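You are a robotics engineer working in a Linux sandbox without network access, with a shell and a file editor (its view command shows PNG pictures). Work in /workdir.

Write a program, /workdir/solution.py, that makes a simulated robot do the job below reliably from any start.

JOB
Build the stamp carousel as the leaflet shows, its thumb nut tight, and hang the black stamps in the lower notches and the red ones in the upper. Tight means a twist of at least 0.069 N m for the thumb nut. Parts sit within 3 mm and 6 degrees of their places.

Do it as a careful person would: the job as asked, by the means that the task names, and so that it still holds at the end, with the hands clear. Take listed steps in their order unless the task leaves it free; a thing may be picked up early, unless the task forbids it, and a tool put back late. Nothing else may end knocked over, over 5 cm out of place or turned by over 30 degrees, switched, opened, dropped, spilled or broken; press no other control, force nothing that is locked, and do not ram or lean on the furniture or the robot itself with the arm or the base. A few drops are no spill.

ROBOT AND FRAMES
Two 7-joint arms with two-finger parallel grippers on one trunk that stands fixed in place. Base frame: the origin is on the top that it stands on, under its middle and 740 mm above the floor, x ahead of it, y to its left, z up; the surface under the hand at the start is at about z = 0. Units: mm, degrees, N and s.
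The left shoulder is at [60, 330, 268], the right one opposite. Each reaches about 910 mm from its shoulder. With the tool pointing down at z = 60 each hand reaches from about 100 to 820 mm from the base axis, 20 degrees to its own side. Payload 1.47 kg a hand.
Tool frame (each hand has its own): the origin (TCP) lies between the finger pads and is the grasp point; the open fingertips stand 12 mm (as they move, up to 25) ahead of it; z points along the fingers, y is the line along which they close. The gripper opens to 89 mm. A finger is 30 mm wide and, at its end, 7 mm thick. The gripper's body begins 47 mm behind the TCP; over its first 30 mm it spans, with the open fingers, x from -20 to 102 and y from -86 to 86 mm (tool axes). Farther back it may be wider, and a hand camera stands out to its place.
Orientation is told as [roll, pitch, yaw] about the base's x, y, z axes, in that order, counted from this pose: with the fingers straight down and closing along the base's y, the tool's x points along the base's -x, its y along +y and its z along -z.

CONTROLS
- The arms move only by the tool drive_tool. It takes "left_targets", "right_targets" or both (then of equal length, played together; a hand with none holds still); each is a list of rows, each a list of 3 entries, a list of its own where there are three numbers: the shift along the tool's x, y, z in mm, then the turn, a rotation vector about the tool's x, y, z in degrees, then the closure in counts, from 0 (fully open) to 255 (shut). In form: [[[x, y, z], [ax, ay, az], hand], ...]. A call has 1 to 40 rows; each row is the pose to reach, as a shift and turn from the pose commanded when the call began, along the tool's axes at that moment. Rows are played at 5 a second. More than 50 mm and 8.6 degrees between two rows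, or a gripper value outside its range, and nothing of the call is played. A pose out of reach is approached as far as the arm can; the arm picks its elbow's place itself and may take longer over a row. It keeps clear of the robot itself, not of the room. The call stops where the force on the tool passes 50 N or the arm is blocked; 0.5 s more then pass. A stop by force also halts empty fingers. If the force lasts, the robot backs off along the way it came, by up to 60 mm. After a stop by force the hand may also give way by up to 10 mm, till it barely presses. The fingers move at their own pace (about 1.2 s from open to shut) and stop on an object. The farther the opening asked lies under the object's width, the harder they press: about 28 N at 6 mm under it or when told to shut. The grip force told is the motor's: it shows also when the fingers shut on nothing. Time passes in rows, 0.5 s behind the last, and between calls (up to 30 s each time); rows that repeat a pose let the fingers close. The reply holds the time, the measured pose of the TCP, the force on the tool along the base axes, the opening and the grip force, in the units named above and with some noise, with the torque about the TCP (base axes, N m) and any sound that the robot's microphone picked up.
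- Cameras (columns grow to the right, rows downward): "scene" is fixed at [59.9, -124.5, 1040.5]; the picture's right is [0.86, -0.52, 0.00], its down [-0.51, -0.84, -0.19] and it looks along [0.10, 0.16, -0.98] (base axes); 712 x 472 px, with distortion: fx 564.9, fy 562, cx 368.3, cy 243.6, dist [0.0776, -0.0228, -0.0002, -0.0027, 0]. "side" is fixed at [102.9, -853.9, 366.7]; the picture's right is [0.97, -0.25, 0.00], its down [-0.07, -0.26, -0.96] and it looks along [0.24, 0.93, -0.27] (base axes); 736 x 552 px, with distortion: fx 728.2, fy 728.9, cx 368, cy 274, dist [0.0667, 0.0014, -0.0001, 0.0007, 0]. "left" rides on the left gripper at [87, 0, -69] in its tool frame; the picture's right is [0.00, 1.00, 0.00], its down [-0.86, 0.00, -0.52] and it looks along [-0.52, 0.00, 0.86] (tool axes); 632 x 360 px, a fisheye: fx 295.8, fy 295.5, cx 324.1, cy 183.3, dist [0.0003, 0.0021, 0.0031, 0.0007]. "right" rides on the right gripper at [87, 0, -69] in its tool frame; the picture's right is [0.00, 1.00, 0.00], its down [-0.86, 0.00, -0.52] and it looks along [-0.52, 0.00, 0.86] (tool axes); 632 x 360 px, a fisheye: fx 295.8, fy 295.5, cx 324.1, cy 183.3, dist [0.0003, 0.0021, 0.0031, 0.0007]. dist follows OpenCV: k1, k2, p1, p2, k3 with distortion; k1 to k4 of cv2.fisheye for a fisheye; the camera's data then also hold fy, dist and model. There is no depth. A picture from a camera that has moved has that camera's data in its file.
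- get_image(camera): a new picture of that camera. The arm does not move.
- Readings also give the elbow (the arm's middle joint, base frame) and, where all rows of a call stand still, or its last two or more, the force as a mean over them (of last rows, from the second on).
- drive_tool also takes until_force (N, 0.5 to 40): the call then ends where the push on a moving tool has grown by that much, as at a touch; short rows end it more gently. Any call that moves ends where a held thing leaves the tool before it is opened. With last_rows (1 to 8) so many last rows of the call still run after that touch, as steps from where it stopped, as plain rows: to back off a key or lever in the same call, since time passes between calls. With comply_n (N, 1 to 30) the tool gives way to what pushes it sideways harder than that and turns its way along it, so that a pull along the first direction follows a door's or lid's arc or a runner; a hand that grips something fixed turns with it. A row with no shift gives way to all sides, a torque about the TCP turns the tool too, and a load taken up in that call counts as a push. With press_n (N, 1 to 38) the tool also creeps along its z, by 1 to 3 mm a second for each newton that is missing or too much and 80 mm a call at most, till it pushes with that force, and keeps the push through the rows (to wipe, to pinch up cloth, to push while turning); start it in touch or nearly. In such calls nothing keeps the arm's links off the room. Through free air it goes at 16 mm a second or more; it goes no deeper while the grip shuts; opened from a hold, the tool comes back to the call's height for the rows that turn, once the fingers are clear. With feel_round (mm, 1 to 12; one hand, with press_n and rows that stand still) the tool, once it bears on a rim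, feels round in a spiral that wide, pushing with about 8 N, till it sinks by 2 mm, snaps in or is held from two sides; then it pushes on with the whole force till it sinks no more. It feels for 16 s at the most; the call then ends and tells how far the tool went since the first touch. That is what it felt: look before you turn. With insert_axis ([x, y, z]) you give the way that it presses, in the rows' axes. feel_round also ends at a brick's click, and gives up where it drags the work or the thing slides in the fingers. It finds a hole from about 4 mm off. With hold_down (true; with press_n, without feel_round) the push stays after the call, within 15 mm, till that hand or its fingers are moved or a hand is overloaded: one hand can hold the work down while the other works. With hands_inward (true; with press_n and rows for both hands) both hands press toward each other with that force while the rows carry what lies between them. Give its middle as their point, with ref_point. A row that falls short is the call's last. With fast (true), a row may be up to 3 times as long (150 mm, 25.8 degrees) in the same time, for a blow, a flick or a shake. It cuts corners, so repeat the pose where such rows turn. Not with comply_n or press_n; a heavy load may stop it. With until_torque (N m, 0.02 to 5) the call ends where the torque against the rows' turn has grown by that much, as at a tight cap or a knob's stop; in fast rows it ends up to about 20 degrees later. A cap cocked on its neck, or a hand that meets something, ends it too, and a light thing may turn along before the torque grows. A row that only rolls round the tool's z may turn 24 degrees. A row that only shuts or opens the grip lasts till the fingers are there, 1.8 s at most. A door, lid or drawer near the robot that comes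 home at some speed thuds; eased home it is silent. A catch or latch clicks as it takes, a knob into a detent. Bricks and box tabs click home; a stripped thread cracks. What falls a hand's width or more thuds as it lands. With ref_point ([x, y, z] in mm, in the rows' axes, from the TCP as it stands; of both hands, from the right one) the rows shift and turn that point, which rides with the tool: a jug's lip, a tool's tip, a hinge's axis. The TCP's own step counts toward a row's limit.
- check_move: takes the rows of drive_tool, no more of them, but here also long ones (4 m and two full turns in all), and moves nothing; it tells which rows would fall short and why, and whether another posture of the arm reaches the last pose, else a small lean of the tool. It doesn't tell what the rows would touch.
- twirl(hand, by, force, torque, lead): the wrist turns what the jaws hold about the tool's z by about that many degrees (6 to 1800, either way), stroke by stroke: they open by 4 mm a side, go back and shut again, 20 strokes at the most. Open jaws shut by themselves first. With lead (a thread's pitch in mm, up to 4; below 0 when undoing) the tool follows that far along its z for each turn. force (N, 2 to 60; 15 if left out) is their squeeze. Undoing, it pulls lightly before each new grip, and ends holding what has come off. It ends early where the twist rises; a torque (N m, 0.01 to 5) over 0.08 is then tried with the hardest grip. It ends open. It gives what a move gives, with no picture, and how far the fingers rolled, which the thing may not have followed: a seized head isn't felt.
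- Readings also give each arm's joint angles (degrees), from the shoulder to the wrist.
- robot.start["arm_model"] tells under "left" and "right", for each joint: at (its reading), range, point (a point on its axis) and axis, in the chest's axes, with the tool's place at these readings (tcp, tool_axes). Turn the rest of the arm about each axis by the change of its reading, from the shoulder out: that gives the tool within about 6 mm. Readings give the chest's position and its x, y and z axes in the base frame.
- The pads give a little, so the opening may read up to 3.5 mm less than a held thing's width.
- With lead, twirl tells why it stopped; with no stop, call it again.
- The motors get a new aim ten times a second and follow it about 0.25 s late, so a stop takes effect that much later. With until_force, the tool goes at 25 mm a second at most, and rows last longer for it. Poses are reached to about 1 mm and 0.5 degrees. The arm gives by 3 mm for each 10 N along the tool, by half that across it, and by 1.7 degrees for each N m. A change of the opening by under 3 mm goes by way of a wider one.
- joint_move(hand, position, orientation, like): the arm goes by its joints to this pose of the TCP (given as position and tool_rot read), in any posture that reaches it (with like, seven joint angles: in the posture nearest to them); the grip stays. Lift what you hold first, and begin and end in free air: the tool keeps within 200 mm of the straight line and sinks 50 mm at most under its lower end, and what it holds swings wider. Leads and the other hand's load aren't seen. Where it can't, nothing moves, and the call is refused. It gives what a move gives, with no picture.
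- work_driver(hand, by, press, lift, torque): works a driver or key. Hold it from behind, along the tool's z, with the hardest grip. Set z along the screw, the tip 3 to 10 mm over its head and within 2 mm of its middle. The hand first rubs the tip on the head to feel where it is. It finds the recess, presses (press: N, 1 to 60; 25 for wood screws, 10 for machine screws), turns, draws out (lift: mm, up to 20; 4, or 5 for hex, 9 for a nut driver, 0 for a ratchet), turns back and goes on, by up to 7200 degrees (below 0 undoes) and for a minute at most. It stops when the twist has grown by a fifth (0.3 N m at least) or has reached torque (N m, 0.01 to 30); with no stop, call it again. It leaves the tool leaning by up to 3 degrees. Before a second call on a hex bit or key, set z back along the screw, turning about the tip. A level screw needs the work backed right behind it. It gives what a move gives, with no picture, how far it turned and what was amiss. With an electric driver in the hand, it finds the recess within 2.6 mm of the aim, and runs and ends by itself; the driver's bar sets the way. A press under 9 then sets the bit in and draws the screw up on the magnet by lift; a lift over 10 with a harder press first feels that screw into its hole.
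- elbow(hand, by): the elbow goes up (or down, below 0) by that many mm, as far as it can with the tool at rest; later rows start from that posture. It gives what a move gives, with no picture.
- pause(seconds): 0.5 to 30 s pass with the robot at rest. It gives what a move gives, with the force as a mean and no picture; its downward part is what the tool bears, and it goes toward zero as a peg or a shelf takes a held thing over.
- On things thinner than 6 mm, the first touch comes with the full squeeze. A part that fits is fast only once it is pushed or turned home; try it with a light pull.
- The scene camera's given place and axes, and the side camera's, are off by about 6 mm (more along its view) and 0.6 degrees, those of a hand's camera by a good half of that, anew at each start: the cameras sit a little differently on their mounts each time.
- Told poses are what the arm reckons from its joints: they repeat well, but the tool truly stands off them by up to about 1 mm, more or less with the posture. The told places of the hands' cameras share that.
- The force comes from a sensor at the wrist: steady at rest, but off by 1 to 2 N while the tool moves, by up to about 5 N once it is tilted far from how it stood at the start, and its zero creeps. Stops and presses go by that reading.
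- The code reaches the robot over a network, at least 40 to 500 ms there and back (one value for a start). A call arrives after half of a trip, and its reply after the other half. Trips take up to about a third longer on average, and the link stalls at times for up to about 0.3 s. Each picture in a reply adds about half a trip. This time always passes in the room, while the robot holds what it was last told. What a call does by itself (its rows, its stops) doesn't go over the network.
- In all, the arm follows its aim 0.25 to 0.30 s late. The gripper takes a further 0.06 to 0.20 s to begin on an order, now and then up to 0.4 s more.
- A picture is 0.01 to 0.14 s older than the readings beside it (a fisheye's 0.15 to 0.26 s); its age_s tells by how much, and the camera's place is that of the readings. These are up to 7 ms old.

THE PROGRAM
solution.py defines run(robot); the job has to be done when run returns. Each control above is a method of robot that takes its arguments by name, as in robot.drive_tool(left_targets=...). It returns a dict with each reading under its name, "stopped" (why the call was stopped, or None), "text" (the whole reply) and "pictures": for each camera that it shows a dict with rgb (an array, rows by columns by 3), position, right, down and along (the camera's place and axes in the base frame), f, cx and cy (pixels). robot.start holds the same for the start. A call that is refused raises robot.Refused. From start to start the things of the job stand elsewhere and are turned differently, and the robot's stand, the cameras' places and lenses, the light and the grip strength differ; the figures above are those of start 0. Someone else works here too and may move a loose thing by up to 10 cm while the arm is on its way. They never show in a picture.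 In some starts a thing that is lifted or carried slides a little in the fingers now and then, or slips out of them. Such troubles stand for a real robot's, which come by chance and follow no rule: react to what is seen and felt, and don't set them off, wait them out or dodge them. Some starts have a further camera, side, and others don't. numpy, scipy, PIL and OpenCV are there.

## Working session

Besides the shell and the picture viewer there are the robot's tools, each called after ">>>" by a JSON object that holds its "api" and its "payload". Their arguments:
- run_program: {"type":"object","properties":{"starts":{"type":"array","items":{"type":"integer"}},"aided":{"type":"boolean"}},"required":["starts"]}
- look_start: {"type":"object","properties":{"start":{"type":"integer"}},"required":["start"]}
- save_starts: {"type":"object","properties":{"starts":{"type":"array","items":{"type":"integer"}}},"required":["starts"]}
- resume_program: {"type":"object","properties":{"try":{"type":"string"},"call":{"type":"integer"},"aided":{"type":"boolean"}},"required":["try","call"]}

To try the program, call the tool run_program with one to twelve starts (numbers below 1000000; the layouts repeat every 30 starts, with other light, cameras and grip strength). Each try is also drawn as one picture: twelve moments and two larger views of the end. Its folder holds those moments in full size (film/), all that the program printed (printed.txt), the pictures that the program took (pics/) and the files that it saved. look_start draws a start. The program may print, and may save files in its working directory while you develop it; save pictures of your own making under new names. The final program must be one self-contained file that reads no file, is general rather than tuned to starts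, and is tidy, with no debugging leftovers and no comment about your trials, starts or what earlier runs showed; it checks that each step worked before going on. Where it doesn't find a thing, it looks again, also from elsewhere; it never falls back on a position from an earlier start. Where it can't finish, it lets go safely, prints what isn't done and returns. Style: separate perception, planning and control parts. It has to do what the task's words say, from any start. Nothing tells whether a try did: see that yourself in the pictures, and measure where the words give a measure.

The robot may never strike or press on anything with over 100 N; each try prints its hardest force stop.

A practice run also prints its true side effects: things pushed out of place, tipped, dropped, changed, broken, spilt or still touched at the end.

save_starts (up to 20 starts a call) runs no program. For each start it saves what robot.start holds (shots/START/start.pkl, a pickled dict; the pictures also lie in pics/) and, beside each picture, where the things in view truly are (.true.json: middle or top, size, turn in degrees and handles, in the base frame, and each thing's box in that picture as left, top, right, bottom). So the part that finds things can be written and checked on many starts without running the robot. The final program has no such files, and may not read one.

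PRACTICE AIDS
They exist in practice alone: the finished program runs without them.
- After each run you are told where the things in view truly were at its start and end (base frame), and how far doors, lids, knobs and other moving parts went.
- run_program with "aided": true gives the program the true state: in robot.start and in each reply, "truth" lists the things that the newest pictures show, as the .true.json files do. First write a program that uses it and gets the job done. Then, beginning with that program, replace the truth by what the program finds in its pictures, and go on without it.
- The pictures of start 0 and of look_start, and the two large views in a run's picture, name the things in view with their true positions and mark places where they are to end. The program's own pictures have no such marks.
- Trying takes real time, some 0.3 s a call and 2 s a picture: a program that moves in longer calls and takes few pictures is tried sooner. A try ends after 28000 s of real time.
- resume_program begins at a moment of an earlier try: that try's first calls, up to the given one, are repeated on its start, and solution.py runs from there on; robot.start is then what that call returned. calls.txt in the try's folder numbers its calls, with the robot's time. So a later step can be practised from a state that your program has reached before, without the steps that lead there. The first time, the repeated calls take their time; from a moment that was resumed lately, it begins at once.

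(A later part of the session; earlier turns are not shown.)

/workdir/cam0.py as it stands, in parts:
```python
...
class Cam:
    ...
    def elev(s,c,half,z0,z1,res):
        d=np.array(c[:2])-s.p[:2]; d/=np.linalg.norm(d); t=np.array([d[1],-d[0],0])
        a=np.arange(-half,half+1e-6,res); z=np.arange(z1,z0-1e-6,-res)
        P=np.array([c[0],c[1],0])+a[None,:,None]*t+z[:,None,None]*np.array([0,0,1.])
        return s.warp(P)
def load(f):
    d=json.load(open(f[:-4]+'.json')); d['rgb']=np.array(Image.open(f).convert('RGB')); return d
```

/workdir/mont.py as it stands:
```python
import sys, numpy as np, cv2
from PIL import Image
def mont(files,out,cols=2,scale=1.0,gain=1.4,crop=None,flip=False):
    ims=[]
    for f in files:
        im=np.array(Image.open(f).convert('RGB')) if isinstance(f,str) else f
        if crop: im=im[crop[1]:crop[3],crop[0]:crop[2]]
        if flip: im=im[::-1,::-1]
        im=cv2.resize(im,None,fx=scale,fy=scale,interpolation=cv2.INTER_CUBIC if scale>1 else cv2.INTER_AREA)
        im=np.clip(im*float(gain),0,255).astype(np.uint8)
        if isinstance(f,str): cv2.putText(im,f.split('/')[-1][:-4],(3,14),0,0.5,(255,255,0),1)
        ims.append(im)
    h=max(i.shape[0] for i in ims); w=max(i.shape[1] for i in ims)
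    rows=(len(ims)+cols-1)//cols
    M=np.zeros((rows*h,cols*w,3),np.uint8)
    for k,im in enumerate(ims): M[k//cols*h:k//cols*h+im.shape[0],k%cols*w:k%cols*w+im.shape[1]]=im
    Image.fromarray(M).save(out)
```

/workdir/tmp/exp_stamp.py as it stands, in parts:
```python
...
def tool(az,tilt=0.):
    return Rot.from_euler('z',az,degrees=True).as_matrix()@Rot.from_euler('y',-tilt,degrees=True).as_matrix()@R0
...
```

>>> {"api": "resume_program", "payload": {"try": "runs/013_start0", "call": 109, "aided": true}}

```text
start 0: the program ran to its end; ended at 567 s after 173 calls; force stops 0; side effects: none; picture: runs/019_start0/film.png
truly, at the start (base frame, mm): carousel foot middle [271.0, -16.0, 107.0], turned -87.0 degrees; spacer sleeve middle [356.0, 93.0, 41.0], turned -87.0 degrees; large notched disc middle [294.0, 230.0, 17.0], turned -87.0 degrees; black rubber stamp middle [202.0, -145.0, 41.0], turned -87.0 degrees; black rubber stamp middle [208.0, -264.0, 41.0], turned -87.0 degrees; black rubber stamp middle [280.0, -201.0, 41.0], turned -87.0 degrees; black rubber stamp middle [285.0, -321.0, 41.0], turned -87.0 degrees; black rubber stamp middle [352.0, -137.0, 41.0], turned -87.0 degrees; black rubber stamp middle [357.0, -257.0, 41.0], turned -87.0 degrees; spacer sleeve middle [161.0, 284.0, 41.0], turned -87.0 degrees; small notched disc middle [195.0, 110.0, 17.0], turned -87.0 degrees; red rubber stamp middle [205.0, -205.0, 41.0], turned -87.0 degrees; red rubber stamp middle [210.0, -324.0, 41.0], turned -87.0 degrees; red rubber stamp middle [277.0, -141.0, 41.0], turned -87.0 degrees; red rubber stamp middle [282.0, -261.0, 41.0], turned -87.0 degrees; thumb nut middle [165.0, 214.0, 26.0], turned -87.0 degrees
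truly, at the end (base frame, mm): carousel foot middle [271.0, -16.0, 107.0], turned -88.0 degrees; spacer sleeve middle [271.0, -16.0, 58.0], turned -99.0 degrees; large notched disc middle [271.0, -15.0, 100.0], turned -88.0 degrees; black rubber stamp middle [273.0, -83.0, 97.0], turned -177.0 degrees; black rubber stamp middle [329.0, 20.0, 82.0], turned -85.0 degrees; black rubber stamp middle [211.0, 17.0, 82.0], turned 5.0 degrees; black rubber stamp middle [269.0, 53.0, 82.0], turned -55.0 degrees; black rubber stamp middle [332.0, -47.0, 82.0], turned -85.0 degrees; black rubber stamp middle [213.0, -52.0, 82.0], turned 65.0 degrees; spacer sleeve middle [271.0, -16.0, 141.0], turned -7.0 degrees; small notched disc middle [271.0, -16.0, 183.0], turned -90.0 degrees; red rubber stamp middle [205.0, -205.0, 41.0], turned -87.0 degrees; red rubber stamp middle [234.0, -16.0, 165.0], turned 63.0 degrees; red rubber stamp middle [273.0, -122.0, 42.0], turned -89.0 degrees; red rubber stamp middle [282.0, -261.0, 41.0], turned -87.0 degrees; thumb nut middle [271.0, -16.0, 209.0], turned 90.0 degrees
.0], 0)]
r 528.8 271,-94,320 -270,15 e 0.3,0.3,0.5 a 0.3,-0.0,-0.1 F 0.5,0.0,-0.5 T 0.02,0.08,0.03 g 40.5 0.1 q 22,-42,13,139,22,75,118 
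r 532.5 212,-323,318 -150,15 e 0.2,0.1,-0.1 a -0.1,-0.0,-0.2 F 0.9,0.3,0.0 T -0.03,0.13,0.01 g 40.5 0.1 q 11,-53,0,141,-5,106,-19 
r 534.0 212,-323,168 -150,15 e -0.0,-0.1,-0.4 a -0.2,0.1,-0.2 F -0.1,0.0,-0.7 T -0.01,0.05,0.02 g 44.4 0.1 q 11,-55,-1,166,-6,83,-18 
r 538.3 212,-323,84 -150,15 e 0.4,-0.3,0.1 a -0.1,0.0,-0.3 F 0.2,0.4,0.0 T -0.05,0.04,0.03 g 44.4 0.1 q 10,-45,-1,177,-7,62,-16 
r 541.0 212,-323,84 -150,15 e 0.3,-0.2,0.1 a -0.1,-0.0,-0.2 F 0.3,0.7,0.0 T -0.07,0.07,0.03 g 23.9 26.7 q 10,-45,-1,177,-7,62,-16 
r 542.3 212,-323,138 -150,15 e -0.5,0.1,0.1 a -0.1,0.0,-0.2 F 0.7,0.5,-0.2 T -0.06,0.10,0.00 g 23.9 27.1 q 11,-53,-1,171,-6,77,-17 
r 548.9 177,-16,213 0,15 e 0.1,0.1,1.0 a 0.2,0.1,0.1 F 0.6,0.0,-0.3 T 0.00,0.08,0.02 g 23.9 26.5 q 63,-30,14,148,-9,57,-100 
r 550.5 208,-16,212 0,15 e 0.4,-0.4,0.4 a 0.1,0.2,-0.1 F 0.4,-0.2,-0.4 T 0.03,0.07,0.03 g 23.9 27.1 q 61,-27,11,147,-11,55,-103 
r 553.6 234,-16,212 0,15 e -0.9,0.5,-0.1 a 0.1,0.3,-0.1 F -0.8,0.1,-0.5 T -0.03,0.09,0.01 g 23.9 26.9 q 59,-25,8,146,-12,54,-106 STOP
   >> []
r 555.5 232,-15,207 0,15 e 0.3,-1.0,1.2 a -0.2,-0.2,-0.1 F 0.3,0.0,0.2 T 0.00,0.04,0.02 g 23.9 27.1 q 59,-25,9,146,-13,53,-105 STOP
   >> []
r 556.8 233,-16,208 0,15 e 0.0,0.0,-0.1 a -0.2,-0.2,-0.1 F 0.1,-0.2,-0.3 T 0.03,0.01,0.03 g 40.5 0.0 q 59,-25,9,146,-13,53,-105 
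r 558.2 222,-16,247 0,15 e -0.6,1.0,-0.6 a -0.1,-0.2,-0.0 F 0.2,-0.2,-0.6 T 0.02,0.03,0.03 g 40.5 0.0 q 60,-28,10,142,-11,60,-106 
[('car', [271.0, -16.0, 107.0], 0), ('lar', [271.0, -15.0, 100.0], 0), ('bla', [273.0, -83.0, 97.0], 30), ('bla', [329.0, 20.0, 82.0], 0), ('bla', [211.0, 17.0, 82.0], 0), ('bla', [269.0, 53.0, 82.0], 0), ('bla', [332.0, -47.0, 82.0], 0), ('bla', [213.0, -52.0, 82.0], 0), ('spa', [271.0, -16.0, 141.0], 0), ('sma', [271.0, -16.0, 183.0], 0), ('red', [234.0, -16.0, 165.0], 0), ('thu', [271.0, -16.0, 209.0], 0)]
r 559.8 192,-16,320 0,15 e -0.6,0.1,-0.5 a 0.0,-0.3,0.1 F 0.3,0.2,-0.5 T -0.01,0.02,0.00 g 40.5 0.2 q 62,-32,12,133,-9,74,-106 
r 562.4 487,-60,300 0,0 e -0.5,0.4,0.5 a 0.0,0.1,-0.1 F 0.7,0.0,-0.7 T 0.01,0.12,0.01 g 40.5 0.0 q 32,5,0,99,0,76,-148 
r 563.9 487,-60,150 0,0 e -0.9,0.2,1.2 a 0.2,0.1,-0.2 F 0.7,0.5,-0.3 T -0.09,0.10,0.02 g 88.1 0.1 q 31,12,1,116,0,52,-148 
r 566.4 487,-60,300 0,0 e 0.1,-0.1,-1.0 a 0.1,-0.1,-0.2 F 0.5,0.1,-0.6 T -0.02,0.08,0.01 g 88.1 0.2 q 30,5,2,99,-0,76,-147
```

```bash
cd /workdir && head -34 runs/019_start0/printed.txt | cut -c1-200; grep -n "277,-1\|27[0-9],-14" runs/019_start0/printed.txt | head -3; ls runs/019_start0/pics | grep png | tr '\n' ' '
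```

```text
r 328.1 270,-17,340 -183,0 e 0.1,0.2,-0.3 a 0.1,-0.2,0.0 F 0.7,-0.7,-0.3 T 0.11,0.10,0.01 g 46.8 0.1 q 22,-23,28,118,10,82,49 
r 329.5 204,-145,318 -180,15 e 0.2,-0.2,-0.1 a -0.0,-0.3,-0.1 F 0.2,-0.1,-0.5 T 0.01,0.07,-0.02 g 46.8 0.1 q 40,-40,1,135,10,96,41 
r 331.6 204,-145,168 -180,15 e 0.3,-0.2,-0.3 a -0.1,0.3,0.0 F 0.2,-0.3,-0.8 T 0.05,0.05,-0.01 g 44.8 0.0 q 39,-35,4,157,13,70,36 
r 335.9 204,-145,84 -180,15 e -0.2,-0.7,-0.1 a -0.1,0.3,0.0 F 0.3,0.5,-0.5 T -0.07,0.07,0.02 g 44.8 0.0 q 41,-24,4,165,15,51,33 
r 338.3 204,-145,84 -180,15 e 0.1,-0.6,0.1 a -0.1,0.3,0.0 F 0.4,0.1,-0.4 T -0.02,0.08,0.01 g 23.9 27.6 q 41,-24,4,165,15,51,33 
r 339.6 204,-145,138 -180,15 e -0.1,0.1,0.2 a 0.1,0.1,-0.0 F 0.0,0.0,-1.2 T -0.01,0.03,0.00 g 23.9 26.7 q 40,-32,3,161,13,64,35 
r 345.0 275,-140,130 -268,15 e 3.7,1.1,9.1 a 0.5,-0.3,-0.3 F -2.0,0.1,17.1 T 0.03,0.25,0.01 g 23.9 27.1 q 17,-37,18,166,34,47,98 
r 346.5 274,-109,129 -268,15 e 2.9,1.2,5.6 a 0.1,-0.4,-0.2 F 0.0,0.4,9.6 T 0.00,0.09,0.00 g 23.7 26.1 q 19,-33,22,164,36,43,102 
r 349.3 273,-83,129 -268,15 e -0.2,0.3,0.3 a -0.0,0.0,0.0 F 0.3,-0.1,0.2 T 0.06,0.05,0.01 g 23.7 26.3 q 20,-28,26,161,37,40,105 
r 350.8 273,-84,124 -268,15 e 0.6,1.5,5.1 a -0.0,0.0,0.0 F 0.0,-0.2,0.2 T 0.07,0.00,0.00 g 23.7 25.5 q 20,-28,26,161,37,40,104 STOP
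   >> []
r 352.5 274,-83,129 -268,15 e 0.0,0.0,-0.1 a -0.0,0.0,0.0 F 0.2,-0.4,-0.3 T 0.06,0.05,0.00 g 40.0 0.1 q 20,-28,26,161,37,40,104 
r 353.8 274,-93,168 -268,15 e -0.6,-0.5,0.6 a 0.1,-0.1,-0.0 F 0.5,-0.4,-0.7 T 0.09,0.07,0.01 g 40.0 0.0 q 19,-36,23,159,34,50,106 
[('car', [271.0, -16.0, 107.0], 0), ('lar', [271.0, -15.0, 100.0], 0), ('bla', [272.0, -83.0, 96.0], 34), ('spa', [271.0, -16.0, 141.0], 0), ('sma', [271.0, -16.0, 183.0], 0), ('thu', [271.0, -16.0, 2
r 355.7 275,-123,320 -268,15 e -0.7,-0.4,-0.1 a 0.1,-0.1,-0.0 F 0.1,-0.3,0.0 T 0.05,0.04,0.01 g 40.0 0.1 q 14,-45,13,140,24,79,109 
r 357.8 354,-138,318 -210,15 e 0.5,0.1,0.3 a 0.2,-0.1,0.0 F 0.6,-0.2,-0.6 T 0.05,0.10,0.00 g 40.0 0.1 q 23,-18,1,120,13,87,53 
r 359.3 354,-138,168 -210,15 e 0.1,-0.4,-0.5 a 0.1,0.0,-0.0 F 0.4,0.2,-1.0 T -0.01,0.09,0.02 g 45.2 0.0 q 23,-12,3,139,15,62,48 
r 363.6 354,-138,84 -210,15 e 0.4,0.3,-0.5 a 0.2,-0.1,-0.1 F 0.3,-0.3,-0.7 T 0.05,0.07,-0.01 g 45.2 0.0 q 23,-2,4,145,18,47,44 
r 365.9 354,-138,84 -210,15 e 0.5,0.3,-0.2 a 0.1,-0.2,-0.1 F 0.3,-0.2,0.0 T 0.03,0.06,0.00 g 23.7 27.2 q 23,-2,4,145,18,47,44 
r 367.2 354,-138,138 -210,15 e 0.1,-0.3,0.9 a 0.1,-0.2,-0.1 F 0.3,0.1,-0.6 T 0.01,0.06,0.00 g 23.7 27.0 q 23,-9,4,142,16,57,46 
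r 370.9 381,-74,130 -208,15 e 0.2,0.3,-0.3 a -0.0,-0.0,0.1 F 0.3,0.1,-0.4 T -0.01,0.06,0.00 g 23.7 27.4 q 24,2,9,131,16,55,51 
r 372.4 354,-60,129 -208,15 e 0.2,0.6,0.5 a 0.0,-0.1,0.1 F 0.6,-0.4,-0.5 T 0.05,0.11,-0.01 g 23.7 26.8 q 26,-0,11,134,17,54,53 
r 375.4 331,-47,129 -208,15 e 2.0,-0.3,0.3 a -0.0,-0.1,0.0 F 1.7,-0.8,0.0 T 0.03,0.08,0.00 g 23.7 27.5 q 27,-2,12,136,18,53,56 STOP
   >> []
r 377.5 334,-48,124 -208,15 e 0.1,0.2,0.3 a -0.0,0.0,0.0 F 0.8,-0.3,0.3 T 0.03,0.10,0.00 g 23.7 26.7 q 27,-2,12,137,18,52,55 STOP
   >> []
r 379.2 334,-48,125 -208,15 e -0.6,-0.8,0.2 a -0.0,0.0,0.0 F 0.3,-0.1,-0.4 T 0.03,0.07,0.00 g 40.5 0.1 q 27,-2,12,137,18,52,55 
r 380.6 343,-53,163 -208,15 e -0.2,-0.6,0.1 a 0.0,-0.1,-0.0 F 0.2,0.2,-0.7 T -0.01,0.06,0.00 g 40.5 0.0 q 26,-5,11,133,17,59,56 
[('car', [271.0, -16.0, 107.0], 0), ('lar', [271.0, -15.0, 100.0], 0), ('bla', [272.0, -83.0, 96.0], 34), ('bla', [332.0, -47.0, 82.0], 0), ('spa', [271.0, -16.0, 141.0], 0), ('sma', [271.0, -16.0, 18
r 382.6 369,-67,320 -208,15 e -0.8,-0.7,-0.4 a 0.0,-0.1,-0.0 F 0.4,-0.2,-0.6 T 0.04,0.08,-0.01 g 40.5 0.1 q 23,-9,9,111,14,86,58 
r 384.7 210,-263,318 -150,15 e -0.2,0.2,-0.5 a 0.0,-0.1,-0.2 F 0.3,0.1,-0.1 T -0.02,0.05,0.00 g 40.5 0.0 q 26,-50,0,140,-1,105,-4 
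r 386.2 210,-263,168 -150,15 e 0.8,-0.1,0.4 a -0.1,0.0,-0.3 F 0.7,-0.2,0.1 T 0.04,0.11,-0.01 g 44.4 0.1 q 25,-50,0,164,-1,81,-4 
r 390.6 210,-263,84 -150,15 e 0.1,-0.4,-0.3 a 0.0,-0.0,-0.3 F 0.7,0.0,-0.1 T 0.01,0.10,-0.02 g 44.4 0.0 q 25,-39,0,174,-1,60,-4 
r 393.0 210,-263,84 -150,15 e 0.2,0.2,-0.3 a 0.0,-0.0,-0.3 F 0.3,-0.1,-0.2 T 0.02,0.07,0.00 g 23.9 27.1 q 25,-39,1,174,-1,60,-4 
7:r 345.0 275,-140,130 -268,15 e 3.7,1.1,9.1 a 0.5,-0.3,-0.3 F -2.0,0.1,17.1 T 0.03,0.25,0.01 g 23.9 27.1 q 17,-37,18,166,34,47,98 
91:r 504.9 278,-143,318 -240,15 e -0.4,0.2,-0.3 a 0.1,0.0,-0.1 F 0.2,0.5,-0.5 T -0.05,0.05,0.03 g 40.5 0.1 q 28,-39,1,137,16,83,86 
92:r 506.4 278,-143,168 -240,15 e -0.2,-0.5,0.0 a -0.0,0.2,-0.0 F 0.8,0.1,-0.5 T 0.01,0.13,0.05 g 44.4 0.1 q 29,-34,1,158,19,57,80 
149_right.png 151_right.png 154_right.png 155_side.png 158_right.png 160_right.png 162_right.png 166_right.png 167_side.png 171_right.png 174_right.png 177_right.png 178_side.png 180_right.png 182_right.png 184_right.png 188_right.png 189_side.png 194_right.png 196_right.png 199_right.png 200_side.png 202_right.png 204_right.png 206_right.png 211_right.png 212_side.png 216_right.png 218_right.png 221_right.png 222_side.png 225_right.png 227_right.png 229_right.png 233_right.png 234_side.png 238_right.png 240_right.png 244_right.png 245_side.png 247_right.png 249_right.png 251_right.png 255_right.png 256_side.png 260_right.png 263_right.png 266_right.png 267_side.png 269_right.png 271_right.png 273_right.png 277_right.png 278_side.png 283_right.png 285_right.png 288_right.png 289_side.png 291_right.png 293_right.png 295_right.png 299_right.png 300_side.png 305_right.png 307_right.png 310_right.png 311_side.png 313_right.png 315_right.png 317_right.png 321_right.png 322_side.png 327_right.png 
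```

View /workdir/runs/019_start0/film.png

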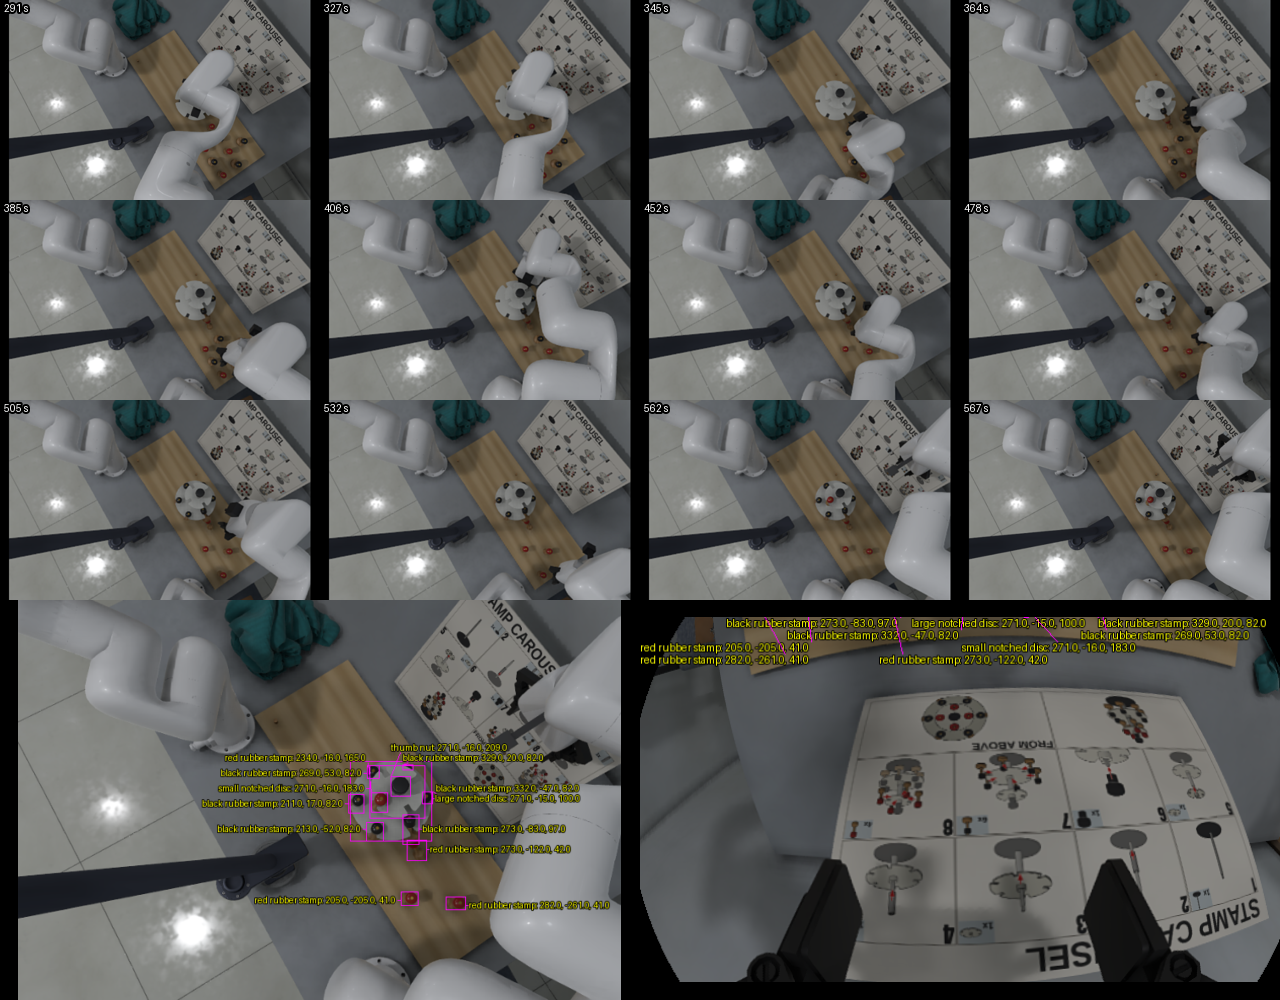

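```bash
cd /workdir && python3 -c "
from mont import *
P='runs/019_start0/pics/'
mont([P+f'{k}_right.png' for k in (171,174,177,180,182,184,188,315)],'tmp/m.png',2,1.0,1.5,flip=True)"
```

```text
(no output)
```

View /workdir/tmp/m.png

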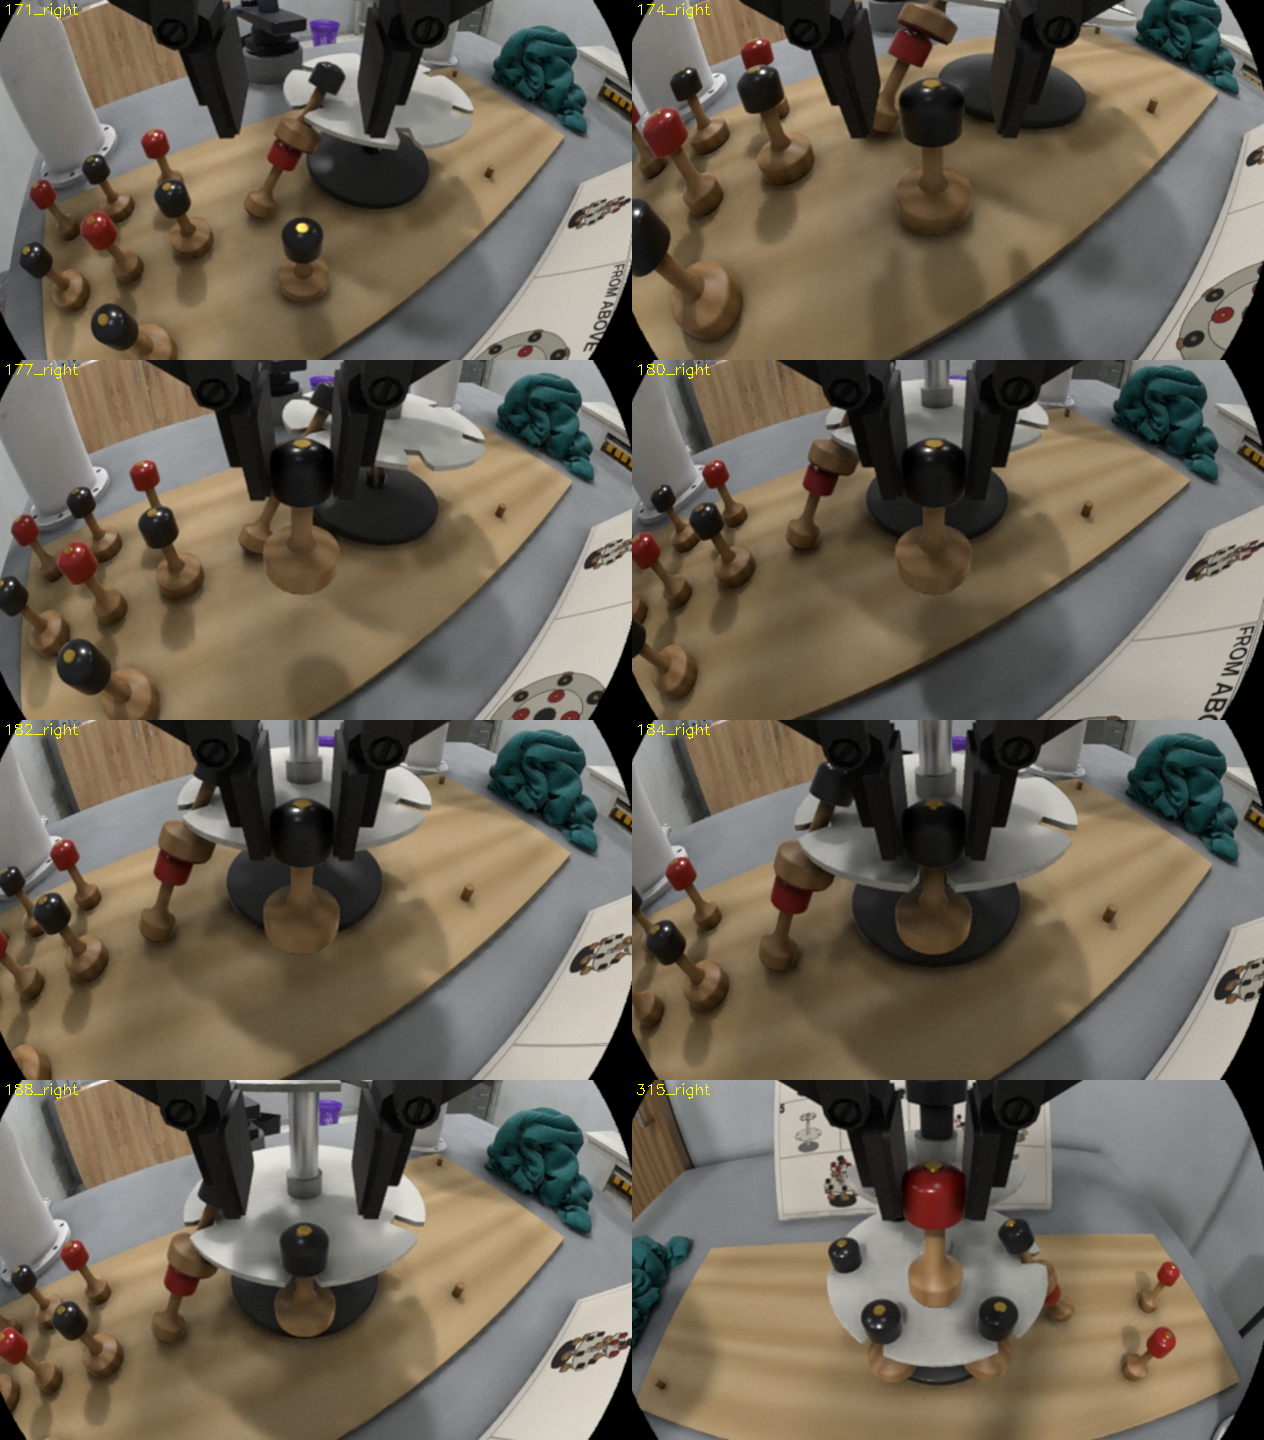

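```bash
cd /workdir
python3 - <<'E'
from cam0 import *
from mont import *
c=Cam(load('shots/0/pics/000_side.png'))
ims=[c.elev(p,28,0,85,.2) for p in [(357,-257),(210,-324),(285,-321),(165,214),(356,93),(161,284)]]
def crop(f,box,s):
    im=np.array(Image.open(f).convert('RGB'))[::-1,::-1][box[1]:box[3],box[0]:box[2]]
    return cv2.resize(im,None,fx=s,fy=s,interpolation=cv2.INTER_CUBIC)
mont(ims,'tmp/a.png',6,1,2.0)
P='runs/019_start0/pics/'
mont([crop(P+'174_right.png',(230,60,370,250),3),crop(P+'315_right.png',(230,60,370,250),3),crop(P+'184_right.png',(230,60,370,250),3),crop(P+'182_right.png',(230,60,370,250),3)],'tmp/b.png',4,1,1.7)
a=np.array(Image.open('tmp/a.png'));b=np.array(Image.open('tmp/b.png'));w=min(a.shape[1],b.shape[1])
Image.fromarray(np.vstack([a[:,:w],b[:,:w]])).save('tmp/m.png')
E
ls runs/0{06,10,11,12}_start0/pics | grep png | tr '\n' ' '
```

```text
039_left.png 043_left.png 045_left.png 047_left.png 048_side.png 051_left.png 053_left.png 054_side.png 057_side.png 059_left.png 061_side.png 064_left.png 068_right.png 071_right.png 072_side.png 073_scene.png 075_right.png 076_side.png 077_scene.png 071_left.png 074_left.png 078_left.png 085_left.png 087_left.png 087_left.png 089_left.png 093_left.png 095_left.png 097_left.png 098_side.png 102_left.png 105_left.png 106_side.png 108_side.png 096_left.png 098_left.png 102_left.png 104_left.png 107_left.png 110_left.png 115_right.png 117_right.png 120_right.png 122_right.png 124_right.png 125_side.png 128_right.png 129_side.png 131_right.png 132_side.png 
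```

View /workdir/tmp/m.png

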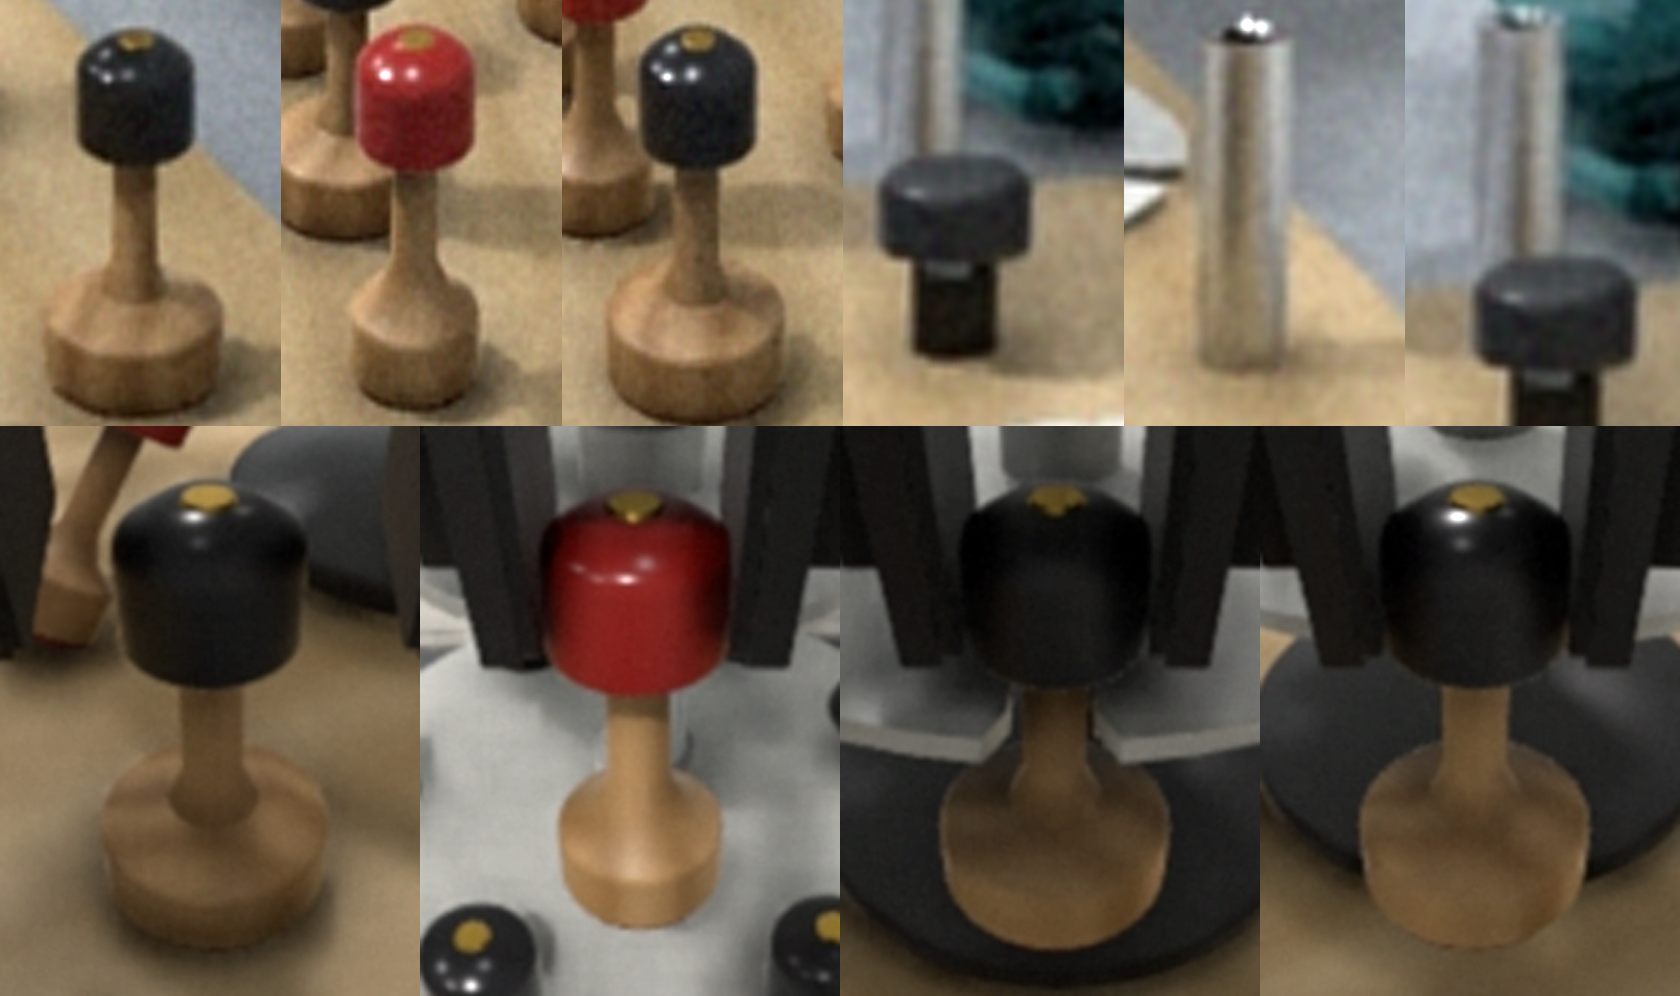

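```bash
cd /workdir && python3 -c "
from mont import *
F=['runs/005_start0/pics/0%02d_left.png'%k for k in (5,10,15,19,21)]+['runs/010_start0/pics/0%02d_left.png'%k for k in (74,85,87)]+['runs/006_start0/pics/0%02d_left.png'%k for k in (47,51,53)]+['runs/012_start0/pics/%03d_left.png'%k for k in (104,)]+['runs/012_start0/pics/%03d_right.png'%k for k in (117,120,122)]
mont(F,'tmp/m.png',3,0.9,1.5,flip=True)"
```

```text
(no output)
```

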